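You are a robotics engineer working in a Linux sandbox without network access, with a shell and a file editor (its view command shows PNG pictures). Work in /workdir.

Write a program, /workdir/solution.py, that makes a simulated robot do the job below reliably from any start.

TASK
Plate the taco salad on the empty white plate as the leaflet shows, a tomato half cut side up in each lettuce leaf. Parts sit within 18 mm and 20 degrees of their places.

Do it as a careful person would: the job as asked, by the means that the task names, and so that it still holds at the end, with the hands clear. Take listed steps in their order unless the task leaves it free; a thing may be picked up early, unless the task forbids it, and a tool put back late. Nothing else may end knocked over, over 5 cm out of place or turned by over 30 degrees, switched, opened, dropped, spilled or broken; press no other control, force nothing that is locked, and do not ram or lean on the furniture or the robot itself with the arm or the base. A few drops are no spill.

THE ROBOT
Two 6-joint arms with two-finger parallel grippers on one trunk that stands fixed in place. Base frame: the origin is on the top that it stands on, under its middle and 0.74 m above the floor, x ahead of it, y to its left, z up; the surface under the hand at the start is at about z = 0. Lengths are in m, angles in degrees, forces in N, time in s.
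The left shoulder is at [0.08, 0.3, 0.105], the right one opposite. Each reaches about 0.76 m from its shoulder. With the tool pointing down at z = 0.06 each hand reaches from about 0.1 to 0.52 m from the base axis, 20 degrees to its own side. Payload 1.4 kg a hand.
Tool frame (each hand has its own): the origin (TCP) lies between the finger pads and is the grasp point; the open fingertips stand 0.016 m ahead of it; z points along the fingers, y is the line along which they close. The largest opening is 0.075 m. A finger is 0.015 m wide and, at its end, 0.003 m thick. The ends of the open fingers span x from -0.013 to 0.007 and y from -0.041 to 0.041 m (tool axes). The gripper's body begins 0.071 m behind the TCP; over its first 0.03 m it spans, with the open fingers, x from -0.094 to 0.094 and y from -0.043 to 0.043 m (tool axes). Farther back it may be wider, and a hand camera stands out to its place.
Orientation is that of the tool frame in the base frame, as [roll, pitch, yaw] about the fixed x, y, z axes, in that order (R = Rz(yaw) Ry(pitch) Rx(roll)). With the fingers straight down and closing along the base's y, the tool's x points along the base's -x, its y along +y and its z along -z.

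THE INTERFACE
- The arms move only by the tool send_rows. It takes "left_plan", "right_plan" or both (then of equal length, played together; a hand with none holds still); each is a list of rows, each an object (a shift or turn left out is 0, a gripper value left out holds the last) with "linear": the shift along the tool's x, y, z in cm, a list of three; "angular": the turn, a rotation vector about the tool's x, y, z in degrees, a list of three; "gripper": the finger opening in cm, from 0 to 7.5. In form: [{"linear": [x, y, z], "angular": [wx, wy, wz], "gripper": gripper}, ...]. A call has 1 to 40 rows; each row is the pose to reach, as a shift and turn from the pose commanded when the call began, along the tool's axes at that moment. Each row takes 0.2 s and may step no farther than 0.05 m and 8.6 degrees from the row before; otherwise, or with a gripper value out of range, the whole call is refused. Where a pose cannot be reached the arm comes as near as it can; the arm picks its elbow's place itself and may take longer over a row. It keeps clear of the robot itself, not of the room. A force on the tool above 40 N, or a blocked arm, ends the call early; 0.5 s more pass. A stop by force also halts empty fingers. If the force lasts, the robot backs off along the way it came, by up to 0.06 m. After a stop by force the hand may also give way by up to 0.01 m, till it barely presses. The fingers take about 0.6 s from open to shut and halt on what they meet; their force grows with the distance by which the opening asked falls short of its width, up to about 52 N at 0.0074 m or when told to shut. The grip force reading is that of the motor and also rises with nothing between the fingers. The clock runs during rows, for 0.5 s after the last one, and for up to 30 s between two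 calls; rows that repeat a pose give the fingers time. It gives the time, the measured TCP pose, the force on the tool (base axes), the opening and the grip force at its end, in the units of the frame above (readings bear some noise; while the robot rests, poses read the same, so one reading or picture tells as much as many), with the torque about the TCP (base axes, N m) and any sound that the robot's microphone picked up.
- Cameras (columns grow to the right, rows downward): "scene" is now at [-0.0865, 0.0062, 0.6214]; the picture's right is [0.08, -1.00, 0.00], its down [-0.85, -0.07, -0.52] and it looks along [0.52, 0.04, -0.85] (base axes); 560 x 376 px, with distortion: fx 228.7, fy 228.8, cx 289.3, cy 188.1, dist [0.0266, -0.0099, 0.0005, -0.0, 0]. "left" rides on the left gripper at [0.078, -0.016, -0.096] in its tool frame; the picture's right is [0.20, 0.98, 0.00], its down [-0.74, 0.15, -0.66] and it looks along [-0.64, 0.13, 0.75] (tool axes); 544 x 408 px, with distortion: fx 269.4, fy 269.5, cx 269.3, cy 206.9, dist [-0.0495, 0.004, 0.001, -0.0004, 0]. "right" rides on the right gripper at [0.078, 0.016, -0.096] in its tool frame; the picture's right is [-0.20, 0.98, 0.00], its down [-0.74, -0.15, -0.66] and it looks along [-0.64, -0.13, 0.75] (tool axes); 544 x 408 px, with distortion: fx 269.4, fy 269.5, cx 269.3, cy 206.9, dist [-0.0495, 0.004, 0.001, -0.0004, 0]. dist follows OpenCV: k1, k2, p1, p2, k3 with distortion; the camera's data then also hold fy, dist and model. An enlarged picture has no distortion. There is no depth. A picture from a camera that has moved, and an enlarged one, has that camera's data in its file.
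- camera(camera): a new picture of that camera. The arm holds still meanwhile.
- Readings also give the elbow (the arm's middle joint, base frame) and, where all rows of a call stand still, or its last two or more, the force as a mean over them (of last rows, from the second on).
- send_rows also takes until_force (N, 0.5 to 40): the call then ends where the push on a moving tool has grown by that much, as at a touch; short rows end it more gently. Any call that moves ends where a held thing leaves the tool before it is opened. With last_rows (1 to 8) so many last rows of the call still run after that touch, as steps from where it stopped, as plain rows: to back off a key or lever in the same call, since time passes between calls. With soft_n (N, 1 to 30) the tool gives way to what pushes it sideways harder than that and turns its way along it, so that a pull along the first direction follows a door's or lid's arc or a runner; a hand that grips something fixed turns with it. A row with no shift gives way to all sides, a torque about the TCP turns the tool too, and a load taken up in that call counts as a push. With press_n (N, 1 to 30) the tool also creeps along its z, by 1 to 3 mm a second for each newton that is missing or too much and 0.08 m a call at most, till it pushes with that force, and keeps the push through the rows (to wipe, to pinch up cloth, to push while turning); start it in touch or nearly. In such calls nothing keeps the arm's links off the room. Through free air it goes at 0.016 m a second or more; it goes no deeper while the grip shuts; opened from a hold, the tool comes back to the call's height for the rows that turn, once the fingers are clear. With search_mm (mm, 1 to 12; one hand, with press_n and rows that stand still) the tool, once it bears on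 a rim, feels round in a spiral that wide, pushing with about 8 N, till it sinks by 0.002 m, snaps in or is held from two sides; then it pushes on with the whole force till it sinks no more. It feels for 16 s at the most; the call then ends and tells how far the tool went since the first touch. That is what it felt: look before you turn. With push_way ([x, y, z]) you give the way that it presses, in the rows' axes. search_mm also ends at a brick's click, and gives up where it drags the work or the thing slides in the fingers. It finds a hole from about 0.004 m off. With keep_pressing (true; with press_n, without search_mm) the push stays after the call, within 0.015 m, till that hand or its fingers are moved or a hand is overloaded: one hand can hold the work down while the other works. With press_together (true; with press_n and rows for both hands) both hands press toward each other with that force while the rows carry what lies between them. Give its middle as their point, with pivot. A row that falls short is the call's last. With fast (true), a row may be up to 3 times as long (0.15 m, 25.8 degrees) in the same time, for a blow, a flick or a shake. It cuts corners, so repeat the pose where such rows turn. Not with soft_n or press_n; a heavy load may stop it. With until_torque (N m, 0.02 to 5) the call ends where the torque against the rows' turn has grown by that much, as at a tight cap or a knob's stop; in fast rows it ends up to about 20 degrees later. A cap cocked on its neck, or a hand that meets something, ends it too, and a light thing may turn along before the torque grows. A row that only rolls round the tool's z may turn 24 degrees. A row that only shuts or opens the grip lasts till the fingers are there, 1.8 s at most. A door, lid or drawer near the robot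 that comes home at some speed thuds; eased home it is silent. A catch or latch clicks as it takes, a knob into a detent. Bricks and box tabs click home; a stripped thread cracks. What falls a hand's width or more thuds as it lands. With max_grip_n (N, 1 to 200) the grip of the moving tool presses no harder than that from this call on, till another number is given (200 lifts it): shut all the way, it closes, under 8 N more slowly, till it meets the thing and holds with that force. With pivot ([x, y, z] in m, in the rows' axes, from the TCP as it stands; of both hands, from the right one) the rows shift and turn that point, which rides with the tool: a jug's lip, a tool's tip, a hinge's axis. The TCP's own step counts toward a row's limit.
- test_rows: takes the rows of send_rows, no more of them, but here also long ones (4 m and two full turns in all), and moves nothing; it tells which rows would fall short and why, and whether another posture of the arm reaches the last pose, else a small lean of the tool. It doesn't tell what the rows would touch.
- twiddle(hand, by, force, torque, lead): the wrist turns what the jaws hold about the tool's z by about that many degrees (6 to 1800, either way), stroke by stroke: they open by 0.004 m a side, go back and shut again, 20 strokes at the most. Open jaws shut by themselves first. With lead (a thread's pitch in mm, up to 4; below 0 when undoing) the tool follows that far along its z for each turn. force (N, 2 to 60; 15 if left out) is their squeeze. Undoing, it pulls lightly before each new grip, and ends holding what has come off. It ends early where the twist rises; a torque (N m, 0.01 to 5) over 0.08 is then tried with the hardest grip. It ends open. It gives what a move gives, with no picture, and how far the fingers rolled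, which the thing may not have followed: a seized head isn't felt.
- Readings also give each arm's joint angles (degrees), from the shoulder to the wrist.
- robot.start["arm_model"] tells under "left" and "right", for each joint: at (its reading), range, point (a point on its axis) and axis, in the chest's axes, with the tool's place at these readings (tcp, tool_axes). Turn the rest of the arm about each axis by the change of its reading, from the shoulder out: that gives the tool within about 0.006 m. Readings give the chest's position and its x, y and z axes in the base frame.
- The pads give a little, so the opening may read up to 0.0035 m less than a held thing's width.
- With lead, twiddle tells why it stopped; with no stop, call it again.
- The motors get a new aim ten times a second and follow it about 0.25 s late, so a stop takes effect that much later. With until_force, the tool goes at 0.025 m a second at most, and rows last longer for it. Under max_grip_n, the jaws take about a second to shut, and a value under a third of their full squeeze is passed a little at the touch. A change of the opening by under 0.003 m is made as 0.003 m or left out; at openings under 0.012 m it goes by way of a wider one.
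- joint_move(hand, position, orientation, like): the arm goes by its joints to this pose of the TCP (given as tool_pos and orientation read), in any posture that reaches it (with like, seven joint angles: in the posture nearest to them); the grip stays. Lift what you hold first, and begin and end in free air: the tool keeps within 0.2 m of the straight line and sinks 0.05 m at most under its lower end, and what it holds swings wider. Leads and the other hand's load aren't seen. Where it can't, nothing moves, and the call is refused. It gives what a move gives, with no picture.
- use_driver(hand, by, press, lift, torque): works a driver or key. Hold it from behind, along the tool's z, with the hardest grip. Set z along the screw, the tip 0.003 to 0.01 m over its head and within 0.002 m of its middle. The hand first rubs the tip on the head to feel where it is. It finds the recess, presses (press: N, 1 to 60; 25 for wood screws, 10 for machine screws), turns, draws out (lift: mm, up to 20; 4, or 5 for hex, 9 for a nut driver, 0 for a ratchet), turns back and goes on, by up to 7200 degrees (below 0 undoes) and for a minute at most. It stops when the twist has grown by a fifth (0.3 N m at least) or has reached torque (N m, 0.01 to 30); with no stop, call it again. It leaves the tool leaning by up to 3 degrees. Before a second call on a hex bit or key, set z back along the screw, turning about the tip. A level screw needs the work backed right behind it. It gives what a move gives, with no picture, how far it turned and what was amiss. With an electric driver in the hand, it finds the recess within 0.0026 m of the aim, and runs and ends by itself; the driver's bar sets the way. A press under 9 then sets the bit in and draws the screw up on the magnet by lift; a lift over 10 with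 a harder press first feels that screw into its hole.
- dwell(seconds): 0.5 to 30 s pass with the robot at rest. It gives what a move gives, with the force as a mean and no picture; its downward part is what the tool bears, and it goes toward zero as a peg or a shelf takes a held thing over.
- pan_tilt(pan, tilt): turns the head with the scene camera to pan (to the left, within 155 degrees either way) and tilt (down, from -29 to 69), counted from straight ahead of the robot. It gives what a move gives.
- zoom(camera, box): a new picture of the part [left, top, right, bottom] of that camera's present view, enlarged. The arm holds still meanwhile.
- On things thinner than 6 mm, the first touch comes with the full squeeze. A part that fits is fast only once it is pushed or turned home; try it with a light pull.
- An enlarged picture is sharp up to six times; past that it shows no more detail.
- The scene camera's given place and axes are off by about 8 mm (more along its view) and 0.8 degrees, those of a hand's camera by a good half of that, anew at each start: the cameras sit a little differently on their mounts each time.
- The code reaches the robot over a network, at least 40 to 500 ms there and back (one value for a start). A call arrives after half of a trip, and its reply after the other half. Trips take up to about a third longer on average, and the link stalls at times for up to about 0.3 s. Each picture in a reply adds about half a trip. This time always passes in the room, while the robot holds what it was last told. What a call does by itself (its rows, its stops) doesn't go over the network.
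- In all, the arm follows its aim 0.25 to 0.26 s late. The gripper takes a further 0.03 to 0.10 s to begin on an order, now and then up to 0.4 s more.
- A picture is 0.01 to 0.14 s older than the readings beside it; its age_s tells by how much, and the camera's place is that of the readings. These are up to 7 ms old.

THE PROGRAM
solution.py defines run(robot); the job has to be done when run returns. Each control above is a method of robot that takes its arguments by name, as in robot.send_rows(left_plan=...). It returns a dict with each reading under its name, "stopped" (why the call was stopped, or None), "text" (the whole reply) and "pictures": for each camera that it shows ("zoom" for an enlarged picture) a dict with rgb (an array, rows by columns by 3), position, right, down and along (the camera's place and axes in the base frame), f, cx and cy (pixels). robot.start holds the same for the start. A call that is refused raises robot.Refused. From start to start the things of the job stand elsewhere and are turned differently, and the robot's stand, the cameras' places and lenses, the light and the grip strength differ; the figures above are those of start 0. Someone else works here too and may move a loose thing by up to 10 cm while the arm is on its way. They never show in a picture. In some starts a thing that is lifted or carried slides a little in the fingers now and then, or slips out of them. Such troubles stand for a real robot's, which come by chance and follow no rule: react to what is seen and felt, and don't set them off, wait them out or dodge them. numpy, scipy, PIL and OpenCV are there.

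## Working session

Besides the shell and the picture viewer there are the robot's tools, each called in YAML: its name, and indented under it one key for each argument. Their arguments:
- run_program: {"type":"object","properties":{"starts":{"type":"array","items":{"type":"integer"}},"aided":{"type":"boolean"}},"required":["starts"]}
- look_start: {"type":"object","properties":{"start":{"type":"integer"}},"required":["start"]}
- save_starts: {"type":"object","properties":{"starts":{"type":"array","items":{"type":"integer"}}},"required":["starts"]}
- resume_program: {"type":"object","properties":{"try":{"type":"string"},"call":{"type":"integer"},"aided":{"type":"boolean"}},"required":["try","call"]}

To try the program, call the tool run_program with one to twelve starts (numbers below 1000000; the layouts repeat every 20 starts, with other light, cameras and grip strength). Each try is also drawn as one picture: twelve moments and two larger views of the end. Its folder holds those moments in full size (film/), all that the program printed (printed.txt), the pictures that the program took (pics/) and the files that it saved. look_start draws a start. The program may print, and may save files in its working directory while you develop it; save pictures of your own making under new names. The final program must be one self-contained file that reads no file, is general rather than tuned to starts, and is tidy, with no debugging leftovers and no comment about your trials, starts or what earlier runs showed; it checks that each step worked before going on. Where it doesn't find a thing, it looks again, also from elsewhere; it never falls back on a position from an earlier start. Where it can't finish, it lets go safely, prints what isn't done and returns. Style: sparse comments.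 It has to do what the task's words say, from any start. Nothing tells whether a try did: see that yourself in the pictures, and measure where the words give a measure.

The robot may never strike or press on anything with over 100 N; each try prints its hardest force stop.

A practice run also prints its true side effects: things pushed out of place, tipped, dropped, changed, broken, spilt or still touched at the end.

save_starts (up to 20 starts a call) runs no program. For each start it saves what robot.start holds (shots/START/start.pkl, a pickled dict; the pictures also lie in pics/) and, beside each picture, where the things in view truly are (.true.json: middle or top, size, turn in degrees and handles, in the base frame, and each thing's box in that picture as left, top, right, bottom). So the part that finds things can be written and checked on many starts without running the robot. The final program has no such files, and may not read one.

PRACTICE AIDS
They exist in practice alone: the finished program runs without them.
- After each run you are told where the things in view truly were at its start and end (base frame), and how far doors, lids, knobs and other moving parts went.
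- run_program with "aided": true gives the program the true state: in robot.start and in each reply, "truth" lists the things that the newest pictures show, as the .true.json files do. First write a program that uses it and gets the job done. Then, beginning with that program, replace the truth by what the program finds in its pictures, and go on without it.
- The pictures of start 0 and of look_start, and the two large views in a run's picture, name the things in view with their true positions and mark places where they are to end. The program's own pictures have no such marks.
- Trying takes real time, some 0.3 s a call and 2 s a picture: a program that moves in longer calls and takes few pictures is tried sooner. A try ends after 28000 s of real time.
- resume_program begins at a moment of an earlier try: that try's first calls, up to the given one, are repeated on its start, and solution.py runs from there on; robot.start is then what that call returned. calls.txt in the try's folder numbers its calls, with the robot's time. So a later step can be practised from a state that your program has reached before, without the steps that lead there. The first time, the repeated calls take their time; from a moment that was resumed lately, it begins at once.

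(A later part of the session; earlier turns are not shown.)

```bash
cd /workdir; cat build.sh; wc -l src/*.py; cat src/a_base.py src/b_arm.py
```

```text
#!/bin/sh
cd /workdir
if [ "$1" = final ]; then cat src/*.py | grep -v '#D$' > solution.py; else cat src/*.py dev/spy.py > solution.py; fi
python -m py_compile solution.py
  216 src/a_base.py
  255 src/b_arm.py
  244 src/c_vision.py
  155 src/d_calib.py
  249 src/e_table.py
  228 src/f_plan.py
  412 src/g_main.py
 1759 total
"""Plates the taco salad as the leaflet shows."""
import contextlib

import cv2
import numpy as np
from scipy.ndimage import map_coordinates
from scipy.optimize import least_squares
from scipy.spatial.transform import Rotation

DEG = np.pi / 180
UP = np.array([0.0, 0.0, 1.0])
DOWN = np.diag([-1.0, 1.0, -1.0])


# ---------------------------------------------------------------- geometry

def rot(vector):
    vector = np.asarray(vector, float)
    if vector.ndim == 1:
        return cv2.Rodrigues(vector)[0]
    return Rotation.from_rotvec(vector).as_matrix()


def rotvec(matrix):
    return Rotation.from_matrix(matrix).as_rotvec()


def rot_z(angle):
    return rot(np.multiply.outer(angle, UP))


def pose(R=None, p=(0.0, 0.0, 0.0)):
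    R, p = np.eye(3) if R is None else R, np.asarray(p, float)
    T = np.zeros(np.broadcast_shapes(R.shape[:-2], p.shape[:-1]) + (4, 4))
    T[..., :3, :3], T[..., :3, 3], T[..., 3, 3] = R, p, 1.0
    return T


def inv(T):
    return np.linalg.inv(T)


def apply(T, points):
    moved = points @ T[..., :3, :3].swapaxes(-1, -2)
    return moved + (T[:3, 3] if T.ndim == 2 else T[..., None, :3, 3])


def shifted(T, by):
    return pose(p=by) @ T


def nudged(T, x):
    """T shifted by x[:3] and turned about its own origin by x[3:6], both in base axes."""
    return pose(rot(x[..., 3:6]) @ T[:3, :3], T[:3, 3] + x[..., :3])


def wrap(angle, period=2 * np.pi):
    return (angle + period / 2) % period - period / 2


def heading(angle):
    return np.stack([np.cos(angle), np.sin(angle), np.zeros_like(angle)], -1)


def swing(axis):
    """The shortest turn that takes the vertical to this axis."""
    across = np.cross(UP, axis)
    size = np.linalg.norm(across, axis=-1, keepdims=True)
    return across / np.maximum(size, 1e-9) * np.arctan2(size, axis[..., 2:])


def tilt_of(T):
    return np.arccos(np.clip(T[..., 2, 2], -1, 1))


def yaw_of(T):
    R = rot(-swing(T[:3, 2])) @ T[:3, :3]
    return np.arctan2(R[1, 0], R[0, 0])


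def levelled(T):
    return pose(rot_z(yaw_of(T)), T[:3, 3])


def turn_from(T, poses):
    return 0.0 if T is None else np.linalg.norm(rotvec(poses[..., :3, :3] @ T[:3, :3].T), axis=-1)


def gap(a, b):
    """The distance between two poses, seen from above."""
    return np.linalg.norm(a[:2, 3] - b[:2, 3])


def ring(a, z, b=None, count=48):
    t = np.linspace(0, 2 * np.pi, count, endpoint=False)
    return np.stack([a * np.cos(t), (a if b is None else b) * np.sin(t), np.full(count, z)], 1)


class View:
    """A picture with its camera's lens and pose."""
    height_doubt = 0  #D

    def __init__(self, picture, white=None):
        self.rgb, self.white = picture['rgb'], white
        self.size = np.array(self.rgb.shape[1::-1])
        self.focal = np.array([picture['f'], picture.get('fy', picture['f'])])
        self.centre = np.array([picture['cx'], picture['cy']])
        self.dist = np.array(picture.get('dist', np.zeros(5)), float)
        axes = np.array([picture['right'], picture['down'], picture['along']]).T
        self.given = self.T = pose(rot(rotvec(axes)), picture['position'])
        self.blocked, self.height_doubt = np.zeros(self.rgb.shape[:2], bool), 0.0

    def flat(self, points, T=None):
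        """Base-frame points on the camera's image plane at unit depth."""
        T = self.T if T is None else T
        local = (points - T[:3, 3]) @ T[:3, :3]
        return local[..., :2] / np.maximum(local[..., 2:], 0.01)

    def project(self, points, T=None):
        xy = self.flat(points, T)
        x, y = xy[..., 0], xy[..., 1]
        r2 = np.minimum(x * x + y * y, 2.5)
        k1, k2, p1, p2, k3 = self.dist
        radial = 1 + r2 * (k1 + r2 * (k2 + r2 * k3))
        bent = np.stack([x * radial + 2 * p1 * x * y + p2 * (r2 + 2 * x * x),
                         y * radial + 2 * p2 * x * y + p1 * (r2 + 2 * y * y)], -1)
        return bent * self.focal + self.centre

    def unbend(self, pixels):
        xy = (np.asarray(pixels, float).reshape(-1, 1, 2) - self.centre) / self.focal
        return cv2.undistortPoints(xy, np.eye(3), self.dist)[:, 0]

    def rays(self, pixels):
        xy = self.unbend(pixels)
        return np.c_[xy, np.ones(len(xy))] @ self.T[:3, :3].T

    def on_level(self, pixels, z):
        rays = self.rays(pixels)
        return self.T[:3, 3] + rays * (z - self.T[2, 3]) / np.minimum(rays[:, 2:], -0.02)

    def lift(self, points, rise):
        """The shift that raises these points by so much along their lines of sight."""
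        sight = self.T[:3, 3] - points
        return sight * rise / sight[..., 2:]

    def box(self, points):
        pixels = self.project(points)
        low = np.clip(pixels.min(0), 0, self.size - 40)
        return [int(edge) for edge in (*low, *np.clip(pixels.max(0), low + 40, self.size))]

    def cover(self, points):
        """The pixels that the convex hull of these points covers."""
        mask = np.zeros(self.rgb.shape[:2], np.uint8)
        pixels = np.clip(self.project(points), -8000, 8000).round().astype(np.int32)
        return cv2.fillConvexPoly(mask, cv2.convexHull(pixels), 1).astype(bool)


# -------------------------------------------------------------- kinematics

class Chain:
    """Forward and closed-form inverse kinematics of one arm."""

    USED = [0, 1, 3, 4, 5, 6]
    SQUARE = np.array([0, 0, 90, 90, 90, 0]) * DEG

    def __init__(self, start, side):
        model = start['arm_model'][side]
        chest = pose(np.array(start['chest axes']).T, start['chest position'])
        self.at = np.radians(model['at'])[self.USED]
        self.limits = np.radians(model['range'])[self.USED]
        self.points = apply(chest, np.array(model['point'])[self.USED])
        axes = np.array(model['axis'])[self.USED] @ chest[:3, :3].T
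        self.axes = axes / np.linalg.norm(axes, axis=1, keepdims=True)
        self.tool = chest @ pose(rot(rotvec(np.array(model['tool_axes']).T)), model['tcp'])

        links = self.links(self.SQUARE)
        points = np.array([apply(T, p) for T, p in zip(links, self.points)])
        axes = np.array([T[:3, :3] @ a for T, a in zip(links, self.axes)])
        self.signs = np.sign(axes.sum(1))
        self.base = points[0] * [1, 1, 0]
        wrist = np.array([points[5, 0], points[5, 1], points[4, 2]])
        self.wrist = apply(inv(links[-1] @ self.tool), wrist)
        plane = [complex(p[0] - self.base[0], p[2]) for p in (*points[1:4], wrist)]
        self.shoulder, (self.upper, self.fore, self.last) = plane[0], np.diff(plane)

    def links(self, q):
        T, result = np.eye(4), []
        for R, p in zip(rot(self.axes * (q - self.at)[:, None]), self.points):
            T = T @ pose(R, p - R @ p)
            result.append(T)
        return result

    def forward(self, q):
        return self.links(q)[-1] @ self.tool

    def azimuth(self, T):
        w = T[..., :3, :3] @ self.wrist + T[..., :3, 3] - self.base
        return np.arctan2(w[..., 1], w[..., 0])

    def inverse(self, T):
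        w = T[..., :3, :3] @ self.wrist + T[..., :3, 3] - self.base
        azimuth = np.arctan2(w[..., 1], w[..., 0])
        R = rot_z(-azimuth) @ T[..., :3, :3] @ DOWN
        pitch = np.arctan2(R[..., 0, 2], R[..., 2, 2])
        sway = -np.arcsin(np.clip(R[..., 1, 2], -1, 1))
        roll = np.arctan2(R[..., 1, 0], R[..., 1, 1])
        span = np.hypot(w[..., 0], w[..., 1]) + 1j * w[..., 2] - self.last * np.exp(-1j * pitch) - self.shoulder
        a, b = abs(self.upper), abs(self.fore)
        bend = np.arccos(np.clip((abs(span) ** 2 - a * a - b * b) / (2 * a * b), -1, 1))
        lift = np.angle(self.upper * (a + b * np.exp(-1j * bend)) / span)
        elbow = bend - np.angle(self.upper / self.fore)
        turns = np.stack([azimuth, lift, elbow, pitch - lift - elbow, sway, roll], -1)
        return self.SQUARE + self.signs * turns

    def margin(self, q):
        return np.minimum(q - self.limits[:, 0], self.limits[:, 1] - q).min(-1)


# -------------------------------------------------------------------- arms

TOUCH = 0.45


class Trouble(Exception):
    pass


class OutOfReach(Trouble):
    pass


def finger_points(opening, side):
    sections = [(0.016, -0.008, 0.006, 0.003), (0.006, -0.014, 0.007, 0.0042), (-0.004, -0.02, 0.007, 0.0054),
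                (-0.016, -0.027, 0.008, 0.007), (-0.026, -0.033, 0.009, 0.0105), (-0.036, -0.039, 0.01, 0.014),
                (-0.047, -0.045, 0.011, 0.018), (-0.06, -0.052, 0.014, 0.023)]
    return np.array([[x, side * (opening / 2 + out), z] for z, back, front, thick in sections
                     for x, out in ((back, 0), (back, thick), ((back + front) / 2, thick), (front, thick), (front, 0))])


RAIL = np.array([[x, y, -0.071] for x in np.linspace(-0.09, 0.016, 5) for y in (-0.06, 0, 0.06)])
BODY = np.vstack([RAIL] + [[[x, y, z] for y in (-0.032, 0, 0.032)]
                           for x, z in ((0.066, -0.08), (0.1, -0.1), (-0.125, -0.15), (-0.16, -0.15))])


def rows_for(poses, shift, turn):
    """How many rows of this length each step between these poses takes."""
    steps = inv(poses[:-1]) @ poses[1:]
    return np.maximum(np.linalg.norm(steps[:, :3, 3], axis=1) / shift, turn_from(np.eye(4), steps) / turn)


class Head:
    """The scene camera."""

    def __init__(self, robot):
        self.robot, self.seat, self.white, self.view = robot, np.eye(4), None, None

    def look(self):
        self.view = View(self.robot.camera(camera='scene')['pictures']['scene'], self.white)
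        self.view.T = self.view.given @ self.seat
        return self.view

    def zoom(self, points):
        view = View(self.robot.zoom(camera='scene', box=self.view.box(points))['pictures']['zoom'], self.white)
        view.T = self.view.given @ self.seat @ inv(self.view.given) @ view.given
        return view


class Arm:
    """One arm. Poses given to it and read from it are true ones, by its calibration."""

    def __init__(self, robot, side):
        self.robot, self.side = robot, side
        self.chain = Chain(robot.start, side)
        self.outward = np.sign(self.chain.base[1])
        self.offsets, self.errors = np.zeros(6), []
        self.take(robot.start)
        self.aim = self.read
        self.lens = View(robot.start['pictures'][side])
        self.mount = self.lens.T = inv(self.read) @ self.lens.given
        self.seat, self.white = np.eye(4), None
        self.reserve = 4 * DEG
        self.parked = False

    def take(self, reply):
        R = Rotation.from_euler('xyz', reply[self.side + '_orientation'], degrees=True).as_matrix()
        self.read = pose(R, reply[self.side + '_tool_pos'])
        self.width, self.squeeze = reply[self.side + '_gripper_width'], reply[self.side + '_grasp_force']
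        self.reply = reply  #D

    def true_pose(self, read, offsets):
        q = self.chain.inverse(read)
        return self.chain.forward(q + offsets) @ inv(self.chain.forward(q)) @ read

    def error_at(self, T):
        """What the calibration is off by here, going by the errors seen nearby."""
        return sum((np.multiply.outer(np.exp(-((T[..., :2, 3] - spot) ** 2).sum(-1) / 0.2 ** 2), error)
                    for spot, error in self.errors), np.zeros(3))

    def correct(self, error):
        """Notes that the hand is this far from where it was reckoned."""
        self.errors.append((self.true_pose(self.read, self.offsets)[:2, 3], error))

    def reckon(self, read):
        T = self.true_pose(read, self.offsets)
        return shifted(T, self.error_at(T))

    @property
    def tool(self):
        return self.reckon(self.read)

    def settle(self):
        """Waits till the arm has stopped swaying."""
        for _ in range(5):
            before = self.read
            self.take(self.robot.dwell(seconds=0.5))
            if np.linalg.norm((self.read - before)[:3, 3]) < 0.0015:
                return

    def look(self, points=None):
        """A view from the hand, enlarged on these points if any are given."""
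        self.settle()
        if points is None:
            picture = self.robot.camera(camera=self.side)['pictures'][self.side]
        else:
            box = self.lens.box(apply(inv(self.tool @ self.seat), points))
            picture = self.robot.zoom(camera=self.side, box=box)['pictures']['zoom']
        view = View(picture, self.white)
        view.T, view.height_doubt = self.tool @ self.seat @ inv(self.read) @ view.given, 0.005
        if self.white is not None:
            own = view.cover(apply(self.tool, RAIL))
            for side in (-1, 1):
                own |= view.cover(apply(self.tool, finger_points(self.width, side)))
            dark = (blurred(view.rgb, 0.8) / self.white).max(2) < 0.3
            view.blocked = grown(grown(own, view.focal[0] / 40) & dark, view.focal[0] / 130)
        return view

    def slack(self, T):
        """How far the wrist and the elbow, and how far all joints, stay from their limits. A straight arm sways."""
        q = self.chain.inverse(shifted(T, -self.error_at(T)))
        stretch = np.minimum(self.chain.limits[3, 1] - np.maximum(q[..., 3], q[..., 3] - self.offsets[3] - DEG),
                             (q[..., 2] - 20 * DEG) / 3) - self.reserve
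        rest = np.minimum(self.chain.margin(q), self.chain.margin(q - self.offsets)) - 3 * DEG
        return stretch, np.minimum(stretch, rest)

    def leaned(self, T):
        """The poses T, leaned outward just as far as the wrist needs to reach them."""
        result = T.reshape(-1, 4, 4).copy()
        for _ in range(110):
            short = self.slack(result)[0] < 0
            if not short.any():
                break
            axis = heading(self.chain.azimuth(result[short]) - np.pi / 2)
            result[short, :3, :3] = rot(axis * DEG / 2) @ result[short, :3, :3]
        return result.reshape(T.shape)

    def between(self, A, B):
        """Close-set poses from A to B, along a line that keeps off the arm's foot."""
        t = np.linspace(0, 1, 60)
        ends = []
        for T in (A, B):
            x, y, z = T[:3, 3] - self.chain.base
            local = pose(rot_z(-np.arctan2(y, x)) @ T[:3, :3] @ DOWN)
            ends.append(np.r_[np.arctan2(y, x), np.hypot(x, y), z, yaw_of(local), swing(local[:3, 2])])
        (a0, r0, z0), (a1, r1, z1) = ends[0][:3], ends[1][:3]
        mix = ends[0] + np.outer(t, ends[1] - ends[0])
        sweep = np.clip(abs(a1 - a0), 1e-4, 3.0)
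        radius = r0 * r1 * np.sin(sweep) / (r0 * np.sin(t * sweep) + r1 * np.sin((1 - t) * sweep))
        radius = np.maximum(radius, min(r0, r1, 0.26))
        R = rot_z(mix[:, 0]) @ rot(mix[:, 4:]) @ rot_z(mix[:, 3]) @ DOWN
        return pose(R, self.chain.base + heading(mix[:, 0]) * radius[:, None] + np.outer(mix[:, 2], UP))

    def rows(self, poses):
        steps = inv(self.aim) @ np.array(poses)
        turns = rotvec(steps[:, :3, :3])
        for before, turn in zip(turns, turns[1:]):
            if np.linalg.norm(turn - before) > np.pi:
                turn *= 1 - 2 * np.pi / np.linalg.norm(turn)
        return [{'linear': (T[:3, 3] * 100).tolist(), 'angular': np.degrees(turn).tolist()}
                for T, turn in zip(steps, turns)]

    def send(self, poses, grip=None, **options):
        """Plays these poses, given as the motors read them. Tells whether all were played."""
        for first in range(0, len(poses), 40):
            rows = self.rows(poses[first:first + 40])
            if grip is not None:
                rows = [dict(row, gripper=float(np.clip(grip * 100, 0, 7.5))) for row in rows]
            reply = self.robot.send_rows(**{self.side + '_plan': rows}, **options)
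            self.take(reply)
            if reply['stopped'] or 'out of reach' in reply['text']:
                log('  SHORT', [line for line in reply['text'].split('\n') if 'out of reach' in line])  #D
                self.aim = self.read
                return False
            self.aim = poses[first + len(rows) - 1]
        return True

    def trace(self, goals):
        """Close-set poses through these goals, and the joints' readings at them."""
        starts = (self.reckon(self.aim), *goals)
        path = self.leaned(np.concatenate([self.between(A, B) for A, B in zip(starts, goals)]))
        error = self.error_at(shifted(path, -self.error_at(path)))
        return path, self.chain.inverse(shifted(path, -error)) - self.offsets

    def reaches(self, *goals):
        """Whether the arm gets through these poses without meeting the robot."""
        q = self.trace(goals)[1]
        rows = self.rows([self.chain.forward(row) for row in q[np.linspace(0, len(q) - 1, 36).astype(int)]])
        return 'fall short' not in self.robot.test_rows(**{self.side + '_plan': rows})['text']

    def move(self, *goals, speed=0.2, grip=None):
        """Goes through these poses with a soft start and stop. Tells whether it got there."""
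        path, q = self.trace(goals)
        elbow = np.abs(np.diff(q[:, 2])) / np.sin(q[1:, 2].clip(0.3, np.pi / 2)) / (0.8 * speed)
        along = np.r_[0, np.cumsum(np.maximum(rows_for(path, 0.2 * speed, 7.5 * DEG), elbow) + 1e-9)]
        self.parked = False
        for count in range(int(along[-1]) + 3, 2 * int(along[-1]) + 20):
            pace = np.minimum(1, np.minimum(0.4 * (np.arange(count) + 1), 0.25 * (count - np.arange(count))))
            marks = np.cumsum(pace) / pace.sum() * along[-1]
            joints = np.stack([np.interp(marks, along, joint) for joint in q.T], 1)
            poses = np.array([self.aim] + [self.chain.forward(row) for row in joints])
            if rows_for(poses, 0.049, 8.4 * DEG).max() < 1:
                break
        return self.send(poses[1:], grip)

    def approach(self, goal, back):
        """Comes slowly onto the goal, taking out the error that shows shortly before it. It presses on nothing."""
        near = shifted(goal, back)
        if not self.move(near, speed=0.1):
            return False
        self.settle()
        miss = self.tool[:3, 3] - near[:3, 3]
        log('  miss', miss * 1e3, np.degrees(rotvec(self.tool[:3, :3] @ near[:3, :3].T)), level=2)  #D
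        if turn_from(near, self.tool) > 8 * DEG:
            self.reserve += 2 * DEG
            return False
        if np.linalg.norm(miss) > 0.018 or not self.move(shifted(goal, -miss), speed=0.04):
            return False
        rest = self.tool[:3, 3] - goal[:3, 3]
        log('  at', rest * 1e3, self.reply[self.side + '_contact_force'], self.reply['stopped'], level=2)  #D
        if np.abs(rest).max() > 0.0025:
            self.move(shifted(goal, -miss - np.clip(rest, -0.004, 0.004)), speed=0.04)
            log('  miss', miss * 1e3, rest * 1e3, 'then', (self.tool[:3, 3] - goal[:3, 3]) * 1e3)  #D
        high = self.tool[2, 3] - goal[2, 3]
        if high > 0.0035:
            self.move(shifted(goal, [-miss[0], -miss[1], high + 0.001]), speed=0.04)
            log('  relieved', round(high * 1e3, 1), (self.tool[:3, 3] - goal[:3, 3]) * 1e3)  #D
        return True

    def grip(self, opening, **options):
        self.send([self.aim], opening, **options)

    def pinch(self, width):
        """Closes on soft food by the gripper's least step, begun just off it: a step from a touch would crush it."""
        clear = width + 0.0012
        for steps in (2, 1, 1, 1, 1, 1):
            self.grip(clear + 0.003 * steps)
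            for _ in range(steps + 1):
                if self.squeeze < TOUCH:
                    self.grip(self.width - 0.0024)
            if self.squeeze > 1.25:
                return
            log('  touch', self.width * 1e3, self.squeeze)  #D
            clear = self.width + 0.001 + 0.0006 * self.squeeze

    def release(self):
        self.grip(np.clip(self.width + 0.009, 0.016, 0.075))
        self.send([self.aim], max_grip_n=200)

    def folded(self, azimuth, radius=0.17):
        """A pose over the table with the hand turned sideways, so that it stands out least."""
        return pose(rot_z(azimuth - self.outward * np.pi / 2) @ DOWN,
                    self.chain.base + radius * heading(azimuth) + 0.15 * UP)
```

```bash
cd /workdir; cat src/f_plan.py src/g_main.py
```

```text
# ---------------------------------------------------------------- planning

# The leaflet's steps: each part with its bearing from the plate's middle, counted from the far side.
STEPS = [[('bowl', None)],
         [('leaf', 0), ('leaf', 68), ('leaf', -68)],
         [('tomato', 0), ('tomato', 68), ('tomato', -68)],
         [('sour cream', -156), ('salsa', 156)],
         [('lime', 115), ('lime', -115)]]
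CIRCLE = 0.091
FACING = {'bowl': -90 * DEG, 'leaf': 90 * DEG, 'lime': -90 * DEG}
PERIOD = {'bowl': 360 * DEG, 'leaf': 180 * DEG, 'lime': 360 * DEG}
FOOTPRINT = {'bowl': (0.059, 0.059), 'leaf': (0.0425, 0.023), 'lime': (0.023, 0.014), 'tomato': (0.0155, 0.0155),
             'salsa': (0.0225, 0.0225), 'sour cream': (0.0225, 0.0225)}
WIDTH = {'bowl': 0.007, 'leaf': 0.046, 'lime': 0.042, 'tomato': 0.0304, 'salsa': 0.045, 'sour cream': 0.045}
# The grip force, in N, for the parts that are firm enough to shut on.
SQUEEZE = {'lime': 4, 'salsa': 6, 'sour cream': 6}
# How far a part may lean when it is set down, in degrees.
LEAN = {'bowl': 0, 'leaf': 12, 'lime': 8, 'tomato': 28, 'salsa': 3, 'sour cream': 3}
HAND_BALLS = np.array([[0, 0, 0, 0.025], [-0.004, 0, -0.06, 0.068], [0.071, 0, -0.1, 0.036], [-0.045, 0, -0.092, 0.081]])
NEVER = 1e3


def grasps(kind):
    """Tool poses in the part's frame, by style and spin; those of one style differ by the part's symmetry."""
    def grasp(spin, roll, pitch, point, depth):
        R = rot_z(spin * DEG) @ rot([roll * DEG, 0, 0]) @ rot([0, pitch * DEG, 0]) @ DOWN
        return pose(R, point + R @ [0.002, 0, depth - 0.016])

    pitches = (-30, -20, -10, 0, 10, 20, 30)
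    if kind == 'bowl':
        return np.array([[grasp(valley + side * 90, side * 26, pitch, heading(valley * DEG) * 0.0475 + 0.016 * UP, 0.008)]
                         for valley in np.arange(22.5, 360, 45) for side in (-1, 1) for pitch in (-12, 0, 12)])
    if kind == 'lime':
        return np.array([[grasp(spin, roll, pitch, np.array([0, -0.0045, -0.004]), 0.004)]
                         for spin in (-90, 90) for roll in (-5, 0, 5) for pitch in (-55, -45, *pitches, 45, 55)])
    if kind == 'leaf':
        return np.array([[grasp(spin, roll, pitch, 0.01 * UP, 0.013) for spin in (0, 180)]
                         for roll in (-8, 0, 8) for pitch in pitches])
    if kind == 'tomato':
        return np.array([[grasp(spin, roll, pitch, 0.007 * UP, 0.0095) for spin in range(0, 360, 15)]
                         for roll in (-10, 0, 10) for pitch in (-50, -40, *pitches, 40, 50)])
    return np.array([[grasp(spin, roll, pitch, 0.005 * UP, 0.011) for spin in range(0, 360, 15)]
                     for roll in (-4, 0, 4) for pitch in pitches])


GRASPS = {kind: grasps(kind) for kind in STOCK}


def canted(tools, bowl):
    """The tool poses, leaned away from the bowl about the fingertips till its wall jams between the fingers."""
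    tips = tools @ pose(p=0.016 * UP)
    out = (tips - bowl.T)[..., :3, 3] * [1, 1, 0]
    out /= np.linalg.norm(out, axis=-1, keepdims=True)
    angle = 16 * DEG + np.maximum(0, -out @ bowl.T[:3, 2])
    turn = rot(np.cross(UP, out) * angle[..., None])
    return pose(turn @ tips[..., :3, :3], tips[..., :3, 3]) @ pose(p=-0.016 * UP)


class Planner:
    """Chooses grasps and set-down poses that the arms reach with room to spare."""

    def __init__(self, table, arms):
        self.table, self.arms = table, arms
        self.failed = []

    def avoid(self, arm, tool, cost):
        self.failed.append((arm, tool, cost))

    def body_room(self, tools):
        """Roughly how far the hand stays from the head's post and the arms' feet."""
        balls, rooms = apply(tools, HAND_BALLS[:, :3]), []
        for start, way, radius in [(np.zeros(3), np.array([-0.16, 0, 0.6]), 0.03),
                                   *((arm.chain.base, 0.098 * UP, 0.062) for arm in self.arms)]:
            share = np.clip((balls - start) @ way / (way @ way), 0, 1)
            rooms.append(np.linalg.norm(balls - start - share[..., None] * way, axis=-1) - radius - HAND_BALLS[:, 3])
        return np.min(rooms, (0, -1))

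    def wall_room(self, tools):
        """How far the hand stays from the wall behind the leaflet."""
        ahead = apply(inv(self.table.leaflet) @ tools, np.array([[-0.048, 0, -0.16], [0.0, 0, -0.06]]))[..., 0]
        return SHEET[2, 0] - 0.115 - ahead.max(-1)

    def way(self, arm, goal):
        """Poses that lead high over the table and round the post to this one, drawn in if the wall may be near."""
        stops = [shifted(T, UP * max(0, 0.125 - T[2, 3])) for T in (arm.tool, goal)]
        if self.table.leaflet is None or self.wall_room(arm.between(*stops)).min() < 0.01:
            bearings = [np.arctan2(*(T[:3, 3] - arm.chain.base)[1::-1]) for T in stops]
            stops[1:1] = [arm.folded(arm.outward * max(arm.outward * bearing, -1.0)) for bearing in bearings]
        for i in range(len(stops) - 1, 0, -1):
            leg = arm.between(stops[i - 1], stops[i])
            room = self.body_room(leg)
            if room.min() < min(0.02, room[0] - 0.004, room[-1] - 0.004) and abs(leg[room.argmin(), 1, 3]) < 0.2:
                stops.insert(i, shifted(leg[room.argmin()], [0.04 - room.min(), 0, 0]))
        return [*stops, goal]

    def clearance(self, points, part, around):
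        """How far these sets of points stay from all but this part; around is the pose that it has or gets."""
        table = self.table
        x, y, z = np.moveaxis(apply(inv(table.leaflet), points), -1, 0)
        least = np.maximum(0.48 * z - 0.88 * x - 0.012, np.abs(y) - 0.22)
        out = np.linalg.norm(points[..., :2] - table.plate[:2], axis=-1)
        least = np.minimum(least, np.maximum(np.abs(out - 0.142) - 0.004, z - 0.022))
        for other in table.parts:
            if other is not part and gap(other.T, around) < 0.26:
                a, b = FOOTPRINT[other.kind]
                x, y, _ = np.moveaxis((points - other.T[:3, 3]) @ rot_z(yaw_of(other.T)), -1, 0)
                size = np.hypot(x / a, y / b) + 1e-6
                aside = (size - 1) * size / (np.hypot(x / a ** 2, y / b ** 2) + 1e-6)
                if part and part.kind == 'tomato' and holds(other, around):
                    aside = np.abs(aside) - 0.002
                least = np.minimum(least, np.maximum(aside, z - other.points[:, 2].max()))
        return least.min(-1)

    def hand_room(self, tools, opening, part, around):
        points = np.vstack([finger_points(opening, -1), finger_points(opening, 1), BODY])
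        points = apply(tools, np.vstack([points, points[:80:2] - 0.025 * UP]))
        return np.minimum(self.clearance(points, part, around), points[:, 80:80 + len(BODY), 2].min(1) - 0.015)

    def costs(self, arm, tools, extra, opening, part, around, level, wanted):
        """The cost of each tool pose, from its reach, its tilt and the room round the hand."""
        slack = arm.slack(tools)[1]
        tips = apply(tools, np.array([[x, side * opening / 2, 0.016] for x in (-0.006, 0.005) for side in (-1, 1)]))
        cost = (extra + (np.arccos(-tools[:, 2, 2].clip(-1, 1)) / (22 * DEG)) ** 2 + NEVER * (slack < 0)
                + np.maximum(0, 1 - slack / (6 * DEG)) ** 2 + 4 * np.maximum(0, 1 - slack / (1.5 * DEG)) ** 2
                + (np.maximum(0, 0.012 - np.minimum(self.body_room(tools), self.wall_room(tools))) / 0.007) ** 2
                + (np.maximum(0, level + 0.003 - tips[..., 2].min(1)) / 0.002) ** 2)
        order = np.argsort(cost)
        cost[order[600:]] += NEVER
        order = order[cost[order] < NEVER]
        if len(order):
            room = self.hand_room(tools[order], opening, part, around)
            cost[order] += (np.maximum(0, wanted - room) / 0.0025) ** 2
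        return cost

    def set_down(self, arm, part, grasp, target, free, keep=None):
        """The cheapest way to stand the part on the target with this grasp: its cost and the tool's pose.

        Given a planned pose to keep near, it may twist and lean more, as the grasp is never quite the planned one."""
        kind, width, lean = part.kind, WIDTH[part.kind], LEAN[part.kind]
        period = 15 * DEG if free or kind not in PERIOD else PERIOD[kind]
        spins = wrap(np.arange(round(2 * np.pi / period)) * period)
        twists, sizes = np.zeros(1), [lean / 2, lean] if lean else []
        if keep is not None:
            twists, sizes = np.radians([0, -6, 6] if period > 1 else [0]), [*sizes, lean + 3, lean + 7]
        leans = np.vstack([[0, 0, 0], *(ring(size * DEG, 0, count=8) for size in sizes)])
        nudges = np.zeros((1, 3))
        if kind in ('leaf', 'lime') and not free:
            nudges = np.vstack([nudges, ring(0.0035, 0, count=8)]) @ target[:3, :3].T
        level = apply(target, SHAPES[kind])[:, 2].min()
        turns = target[:3, :3] @ rot_z(np.add.outer(spins, twists).ravel())
        poses = resting(kind, pose(rot(leans) @ turns[:, None], target[:3, 3]), level)
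        poses = shifted(poses[:, :, None], nudges)
        turning = np.add.outer((kind in ('bowl', 'lime')) * np.sqrt(np.abs(spins)), 2.0 * (twists != 0))
        leaning = 1.5 * (np.linalg.norm(leans, axis=1) / (max(lean, 4) * DEG)) ** 2
        extra = (turning.reshape(-1, 1, 1) + leaning[:, None] + 0.7 * nudges.any(1)).ravel()
        tools = poses.reshape(-1, 4, 4) @ grasp
        cost = self.costs(arm, tools, extra + turn_from(keep, tools), width + 0.007, part, target, level, 0.005)
        return cost.min(), tools[cost.argmin()]

    def transfer(self, arm, part, target, free=False, keep=None):
        """The cheapest way for this arm to bring the part to the target: its cost and the tool's pose at the pick."""
        styles = GRASPS[part.kind]
        tools = (part.T @ styles).reshape(-1, 4, 4)
        extra = turn_from(keep, tools) + sum(cost * np.exp(-(turn_from(T, tools) / 0.35) ** 2)
                                             for which, T, cost in self.failed if which is arm and gap(T, part.T) < 0.07)
        setting = WIDTH[part.kind] + 0.011, part, part.T, part.points[:, 2].min(), 0.006
        if part.kind == 'bowl':
            over_lettuce = styles[:, 0, 0, 3] > 0
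            extra = extra + over_lettuce + self.costs(arm, canted(tools, part), -4, *setting)
        picks = self.costs(arm, tools, extra, *setting).reshape(styles.shape[:2])
        best = (NEVER, None)
        for style in np.argsort(picks.min(1)):
            if picks[style].min() < best[0]:
                grasp = styles[style, picks[style].argmin()]
                cost = picks[style].min() + self.set_down(arm, part, grasp, target, free)[0]
                if cost < best[0]:
                    best = (cost, part.T @ grasp)
        return best

    def halfway(self, part, target):
        """A free spot that both arms reach, before the plate or on it."""
        table = self.table
        grid = np.array([[x, y, 0.0] for x in np.arange(-0.3, 0.11, 0.015) for y in np.arange(-0.15, 0.151, 0.015)])
        size, out = max(FOOTPRINT[part.kind]), np.linalg.norm(grid, axis=1)
        keep = (out < 0.125 - min(FOOTPRINT[part.kind]) - 0.005) | (out > 0.15 + size) & (grid[:, 0] < 0)
        spots, on_plate = apply(table.layout, grid[keep]), out[keep] < 0.13
        room = np.array([min([gap(other.T, pose(p=spot)) - max(FOOTPRINT[other.kind]) for other in table.parts
                              if other is not part] + [np.linalg.norm(spot) - 0.08]) for spot in spots])
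        far = np.max([np.abs(np.linalg.norm(spots - arm.chain.base, axis=1) - 0.32) for arm in self.arms], 0)
        cost = (far / 0.08) ** 2 + (np.maximum(0, size + 0.03 - room) / 0.015) ** 2 + 1.0 * on_plate
        best = cost.argmin()
        return resting(part.kind, pose(target[:3, :3], spots[best]), FLOOR * on_plate[best])

    def detour(self, arm, part, start, end):
        """The stops of a way between two tool poses that carries the part over as few others as may be."""
        direct, seat = arm.between(start, end), inv(start) @ part.T
        aside = heading(np.arctan2(*(end - start)[1::-1, 3]) + np.pi / 2)
        ways = [[start, end]] + [[start, shifted(middle, by * aside), end] for middle in direct[15:46:15]
                                 for by in np.arange(-0.15, 0.16, 0.03) if abs(by) < gap(start, end) - 0.02]
        paths = [np.concatenate([arm.between(A, B)[::2] for A, B in zip(way, way[1:])]) for way in ways]
        margins = np.array([[arm.slack(path)[1].min() / 5, self.body_room(path).min() - 0.015,
                             self.wall_room(path).min() - 0.075] for path in paths])
        costs = NEVER * (margins < np.minimum(margins[0] - 0.002, 0)).any(1)
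        for i, path in enumerate(paths):
            spots = (path @ seat)[:, :2, 3]
            risk = 1 + 1.0 * (np.abs(np.linalg.norm(spots - self.table.plate[:2], axis=1) - 0.135) < 0.02)
            for other in self.table.parts:
                room = np.linalg.norm(spots - other.T[:2, 3], axis=1) - max(FOOTPRINT[other.kind])
                weight = 0 if other is part else 30 if other.kind == 'bowl' else 6
                risk += weight * np.clip(1 - (room - 0.7 * min(FOOTPRINT[part.kind])) / 0.012, 0, 1)
            costs[i] += np.linalg.norm(np.diff(spots, axis=0), axis=1) @ risk[1:] + 0.05 * (i > 0)
        log('  detour', costs.argmin(), round(costs[0], 2), round(costs.min(), 2), level=1 if costs.argmin() else 2)  #D
        return ways[costs.argmin()]

    def route(self, arm, part, start, end):
        """Poses that carry the part low from above one tool pose to above another."""
        grasp, stops = inv(part.T) @ start, self.detour(arm, part, start, end)
        shape = apply(inv(grasp), SHAPES[part.kind][::4])
        sag = np.clip(arm.aim[2, 3] - arm.read[2, 3] + 0.002, 0.011, 0.025)
        for height in sag + np.array([0.031, 0.046, 0.069]):
            raised = [shifted(T, UP * (height - apply(T, shape)[:, 2].min())) for T in stops]
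            path = arm.leaned(np.concatenate([arm.between(A, B)[2::3] for A, B in zip(raised, raised[1:])]))
            if all(min(self.clearance(apply(T, shape), part, T), self.hand_room(T[None], arm.width, part, T)[0]) > 0.007
                   for T in shifted(path, -sag * UP)):
                break
        return raised


# ----------------------------------------------------------------- the job

MOST_TRIES = 5


def name_of(place):
    kind, bearing = place
    return kind if bearing is None else f'{kind} at {bearing} degrees'


class Cook:
    def __init__(self, robot):
        self.robot = robot
        self.head = Head(robot)
        self.arms = [Arm(robot, side) for side in ('left', 'right')]
        self.table = Table(self.head)
        self.planner = Planner(self.table, self.arms)
        self.tries = {place: 0 for step in STEPS for place in step}
        self.passed = set()

    def park(self):
        """Swings the arms aside, out of the head's sight and out of each other's way."""
        for arm in self.arms:
            for _ in range(3):
                if not arm.parked:
< truncated lines 256-343 >
..._places(self):
        """The places still to be filled in the first step that has any."""
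        self.passed |= {place for place in self.tries if self.occupant(place)}
        for step in STEPS:
            places = [place for place in step if not self.occupant(place) and self.tries[place] < MOST_TRIES]
            if places:
                return places
        return []

    def choose(self, places):
        """The next move: the place, the part, the arm, and the spot to stop at if it can't go straight there."""
        table, transfer = self.table, self.planner.transfer
        settled = [self.occupant(place, None if tries < MOST_TRIES else 2) for place, tries in self.tries.items()]
        pairs = [(place, part, self.target(place)) for place in places for part in table.parts
                 if part.kind == place[0] and part not in settled]
        pairs = ([pair for pair in pairs if gap(pair[1].T, pair[2]) < 0.04]
                 or [pair for pair in pairs if table.on_plate(pair[1].T)] or pairs)
        options = [(transfer(arm, part, target)[0] + 8 * gap(part.T, target), place, part, arm, None)
                   for place, part, target in pairs for arm in self.arms]
        direct = min((option[0] for option in options), default=0)
        for part, (place, _, target) in {pair[1]: pair for pair in pairs}.items():
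            if direct > (NEVER if part.stops else 6) and part.stops < 4:
                spot = self.planner.halfway(part, target)
                options += [(transfer(arm, part, spot, True)[0] + 4.5 + 8 * gap(part.T, target), place, part, arm, spot)
                            for arm in self.arms]
        log('options', [(round(o[0], 1), o[1][1], o[3].side[0], o[4] is not None) for o in sorted(options, key=lambda o: o[0])[:2]])  #D
        return min(options, key=lambda option: option[0])[1:] if options else None

    def grasp_in_reach(self, arm, part, target, free, keep):
        """The cheapest tool pose on the part at which the arm stays clear of the robot."""
        planner = self.planner
        for _ in range(8):
            cost, tool = planner.transfer(arm, part, target, free, keep)
            if cost > 80:
                planner.failed = [(which, T, min(weight, 10)) for which, T, weight in planner.failed]
                break
            if planner.body_room(tool) > 0.06 or arm.reaches(*self.way_above(arm, tool), tool):
                return tool
            log('  refused', round(cost, 1), round(self.planner.body_room(tool) * 1e3))  #D
            planner.avoid(arm, tool, 100)
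        raise OutOfReach(f'no grasp on the {part.kind} is in reach')

    def way_above(self, arm, tool):
        above = shifted(tool, 0.06 * UP)
        if arm.parked:
            return self.planner.way(arm, above)
        return [shifted(arm.tool, 0.02 * UP), shifted(above, 0.02 * UP), above]

    def hover(self, arm, part, tool):
        """Looks at the part from above this tool pose, and corrects the hand's reckoning by it."""
        if not arm.move(*self.way_above(arm, tool)):
            self.planner.avoid(arm, tool, 20)
            raise Trouble(f'the hand did not get above the {part.kind}')
        before, perch = part.T, part.perch
        margin = 0.08 if part.kind in self.table.fallen else 0.04
        matcher = Matcher(arm.look(part.surroundings(margin)), part.T[:3, 3])
        seen = self.table.track(matcher, part, 0.012, close=True)
        log('  hover', part.kind, seen, part.verdict, 'shift', (part.T - before)[:3, 3] * 1e3, 'z', round(part.points[:, 2].min() * 1e3, 1), 'tilt', round(tilt_of(part.T) / DEG), truth_of(part))  #D
        keep_view('hover', matcher.view, part, before, arm)  #D
        if seen is False:
            self.table.parts.remove(part)
            self.table.disproved.append(part)
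        if seen is False or seen is None and not self.table.on_plate(part.T):
            self.planner.avoid(arm, tool, 3)
            raise Trouble(f'the {part.kind} is not where it was')
        error = (before - part.T)[:3, 3] * [1, 1, 0] * (perch == part.perch == 0)
        arm.correct(error)
        part.T = shifted(part.T, error)

    def plan_pick(self, arm, part, target, free):
        """The tool's pose and opening for the grasp, checked by the hand's camera."""
        tool = self.grasp_in_reach(arm, part, target, free, None)
        for _ in range(3):
            self.hover(arm, part, tool)
            planned, tool = tool, self.grasp_in_reach(arm, part, target, free, tool)
            if gap(tool, arm.tool) < 0.035 and turn_from(planned, tool) < 25 * DEG:
                width = WIDTH[part.kind]
                room = self.planner.hand_room(tool[None], width + 0.011, part, part.T)[0]
                return tool, width + (0.0102 if room < 0.004 else 2 * min(room + 0.002, 0.011))
        raise Trouble(f'the {part.kind} does not show clearly')

    def pick(self, arm, part, tool, opening):
        arm.move(shifted(tool, -0.04 * tool[:3, 2]), grip=opening, speed=0.1)
        there = arm.approach(tool, -0.02 * tool[:3, 2])
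        high = arm.tool[2, 3] - tool[2, 3]
        there = there and high < (0.009 if part.kind == 'bowl' else 0.014)
        if there and high > 0.004 and part.kind != 'bowl':
            part.T = shifted(part.T, high * UP)
        if there:
            close_on(arm, part, tool)
        held = there and holding(arm, part)
        log('  shut', held, arm.width, arm.squeeze, 'tilt', slant(tool), 'opening', round(opening * 1e3), 'elbow', round(arm.chain.inverse(tool)[2] / DEG))  #D
        if not held:
            self.planner.avoid(arm, tool, 3)
            raise Trouble(f'the fingers missed the {part.kind}')

    def in_hand(self, arm, part, grasp, view):
        """The grasp as the hand's camera shows it. Its distance from the camera is taken as known."""
        expected = arm.tool @ inv(grasp)
        matcher = Matcher(view, expected[:3, 3])
        sight = (expected - view.T)[:3, 3] / np.linalg.norm((expected - view.T)[:3, 3])
        loose = 0.12 if part.kind in PERIOD else 0.03

        def cost(poses):
            slid = (poses - expected)[:, :3, 3]
            return (matcher.misfit(part.kind, poses) + (slid @ sight / 0.006) ** 2
                    + 0.02 * np.log1p((slid ** 2).sum(1) / 0.003 ** 2) + 0.03 * (turn_from(expected, poses) / loose) ** 2)

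        T = search(cost, expected, np.repeat([0.004, loose], 3))
        verdict = matcher.verdict(part.kind, T)
        log('  in hand', round(verdict, 2), arm.tool[:3, :3].T @ (T - expected)[:3, 3] * 1e3, np.degrees(arm.tool[:3, :3].T @ rotvec(T[:3, :3] @ expected[:3, :3].T)), arm.width, arm.squeeze, truth_of(Part(part.kind, T)))  #D
        keep_view('hand', view, Part(part.kind, T), expected, arm)  #D
        if verdict > 1.1 and not holding(arm, part):
            raise Trouble(f'the {part.kind} slipped')
        return inv(T) @ arm.tool if verdict <= 1.1 else grasp

    def carry(self, arm, part, end):
        """Brings the part to above this tool pose."""
        grasp = inv(part.T) @ arm.tool
        for speed in (0.15, 0.06):
            arrived = arm.move(*self.planner.route(arm, part, arm.tool, end), speed=speed)
            part.T = arm.tool @ inv(grasp)
            if arrived:
                return
            if not holding(arm, part):
                raise Trouble(f'the {part.kind} slipped')
        raise Trouble(f'the arm was stopped with the {part.kind}')

    def align(self, arm, view):
        """Corrects the hand's reckoning and its view by the plate's rim. Tells whether the rim is where it should be."""
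        plate = self.table.plate
        ahead = (PLATE_RIM + plate)[(PLATE_RIM + plate - view.T[:3, 3]) @ view.T[:3, 2] > 0.04]
        due = np.isfinite(sample(woodiness(view), view.project(ahead))).sum() if len(ahead) else 0
        fits = [match_rim(view, plate, arm.tool[:3, 3], *settings)
                for settings in (((0.004, 0.012), (14, 7, 3)), ((0.008, 0.015), (30, 14, 7, 3)))]
        counts = [len(edges[0]) for edges, _ in fits]
        best = int(counts[1] > 1.2 * counts[0])
        error = fits[best][1][:3]
        log('  rim', counts, due, error * 1e3)  #D
        if counts[best] > max(18, 0.35 * due) and np.linalg.norm(error) < 0.03:
            arm.correct(error)
            view.T, view.height_doubt = shifted(view.T, error), 0.002
            return True
        return due < 30

    def put(self, arm, part, target, free):
        grasp, tool = inv(part.T) @ arm.tool, None
        for _ in range(4):
            planned, (cost, tool) = tool, self.planner.set_down(arm, part, grasp, target, free, tool)
            log('  set down', round(cost, 1), 'tilt', slant(tool), 'lean', round(tilt_of(tool @ inv(grasp)) / DEG), 'off', ((tool @ inv(grasp)) - target)[:3, 3] * 1e3, 'elbow', round(arm.chain.inverse(tool)[2] / DEG), level=1 if planned is not None else 2)  #D
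            if cost > 80:
                raise Trouble(f'there is no way to set the {part.kind} down')
            if planned is not None and gap(tool, arm.tool) < 0.025 and turn_from(planned, tool) < 20 * DEG:
                break
            self.carry(arm, part, tool)
            view = arm.look()
            grasp = self.in_hand(arm, part, grasp, view)
            view.blocked |= grown(view.cover(apply(arm.tool @ inv(grasp), SHAPES[part.kind])), 12)
            found = self.align(arm, view)
            part.T = arm.tool @ inv(grasp)
            if not found and not free:
                raise Trouble('the plate is not where it was')
        self.lower(arm, part, shifted(tool, 0.001 * UP))
        part.T = resting(part.kind, levelled(part.T), apply(target, SHAPES[part.kind])[:, 2].min())
        self.let_go(arm)
        arm.move(shifted(arm.tool, 0.025 * UP), grip=0.075)
        view = arm.look()
        if self.align(arm, view):
            self.table.track(Matcher(view, part.T[:3, 3]), part, 0.005, close=True)
        log('  put', part.verdict, (part.T - target)[:3, 3] * 1e3, 'yaw', round(wrap(yaw_of(part.T) - yaw_of(target), np.pi) / DEG), 'tilt', round(tilt_of(part.T) / DEG), truth_of(part))  #D
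        keep_view('put', view, part, target, arm)  #D

    def lower(self, arm, part, tool):
        """Comes down with the part onto this tool pose."""
        grasp = inv(part.T) @ arm.tool
        arm.move(shifted(tool, UP * (arm.tool[2, 3] - tool[2, 3])), speed=0.1)
        arm.approach(tool, 0.014 * UP)
        if holding(arm, part) and arm.tool[2, 3] > tool[2, 3] + 0.009:
            arm.approach(tool, 0.014 * UP)
        part.T = arm.tool @ inv(grasp)
        if holding(arm, part) and arm.tool[2, 3] > tool[2, 3] + 0.014:
            raise Trouble(f'the {part.kind} did not come down')

    def let_go(self, arm):
        arm.release()
        back = shifted(arm.tool, -0.025 * arm.tool[:3, 2])
        arm.move(back, shifted(back, 0.025 * UP), speed=0.08)

    def put_back(self, arm, part, start):
        """Returns a part that is still held to where it was taken from. Tells whether it got there."""
        with contextlib.suppress(Trouble, self.robot.Refused):
            if holding(arm, part):
                self.carry(arm, part, start)
                self.lower(arm, part, shifted(start, 0.001 * UP))
        return holding(arm, part)

    def bring(self, place, part, arm, spot):
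        """Moves the part to its place, or to this spot on the way."""
        table, free = self.table, spot is not None
        target = spot if free else self.target(place)
        tool, opening = self.plan_pick(arm, part, target, free)
        if self.occupant(place) is part:
            return
        self.tries[place] += 0 if free else 0.6
        riders = [(other, inv(part.T) @ other.T) for other in table.parts
                  if other.kind == 'tomato' and holds(part, other.T)]
        start = None
        try:
            self.pick(arm, part, tool, opening)
            start, part.perch = tool, 0.0
            table.fallen.discard(part.kind)
            for rider, _ in riders:
                table.parts.remove(rider)
            self.put(arm, part, target, free)
        except (Trouble, self.robot.Refused):
            if start is not None and not self.put_back(arm, part, start):
                table.parts.remove(part)
                table.fallen.add(part.kind)
            self.let_go(arm)
            raise
        finally:
            for rider, seat in riders * (start is not None):
                rider.T = part.T @ seat
                table.parts.append(rider)

    def undone(self):
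        return [place for place in self.tries if not self.occupant(place, 1)]

    def work(self):
        for _ in range(50):
            self.park()
            self.table.survey()
            report(self)  #D
            places = self.open_places()
            if not places:
                return
            choice = self.choose(places)
            if choice is None:
                self.tries[places[0]] += 2
                self.search_by_hand(places[0][0])
                continue
            place, part, arm, spot = choice
            self.tries[place] += 0.4 if spot is None else 0.2
            part.stops += spot is not None
            try:
                self.bring(*choice)
            except (Trouble, self.robot.Refused) as trouble:
                print(f'{trouble}; looking again')
                if not isinstance(trouble, OutOfReach):
                    arm.errors.clear()


def hook(arm, bowl, tool):
    """Takes the brittle bowl without squeezing it: it hangs by its wall, jammed between the nearly shut fingers."""
    grasp = inv(bowl.T) @ tool
    arm.grip(0.0135)
    arm.grip(WIDTH['bowl'])
    log('  narrowed', arm.width, arm.squeeze)  #D
    for goal in (canted(tool, bowl), shifted(canted(tool, bowl), 0.022 * UP)):
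        if not arm.move(goal, speed=0.04):
            arm.move(goal, speed=0.04)
        log('  canted', arm.width, arm.squeeze)  #D
    bowl.T = arm.tool @ inv(grasp)


def close_on(arm, part, tool):
    if part.kind == 'bowl':
        hook(arm, part, tool)
    elif part.kind in SQUEEZE:
        arm.grip(0, max_grip_n=SQUEEZE[part.kind])
        arm.settle()
    else:
        arm.pinch(WIDTH[part.kind])


def holding(arm, part):
    if part.kind == 'bowl':
        return arm.squeeze > 1.8
    return arm.squeeze >= TOUCH and -0.011 < arm.width - WIDTH[part.kind] < 0.005


def run(robot):
    robot = Spy(robot)  #D
    cook = Cook(robot)
    atexit.register(final, cook)  #D
    try:
        cook.prepare()
        cook.work()
        if cook.undone():
            cook.tries.update(dict.fromkeys(cook.undone(), MOST_TRIES - 2))
            cook.work()
        undone = [name_of(place) for place in cook.undone()]
        print('Not done: ' + ', '.join(undone) if undone else 'The taco salad is plated.')
    except (Trouble, robot.Refused) as trouble:
        print(f'The salad is not plated: {trouble}')
    with contextlib.suppress(Trouble, robot.Refused):
        cook.park()
    final(cook)  #D
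```

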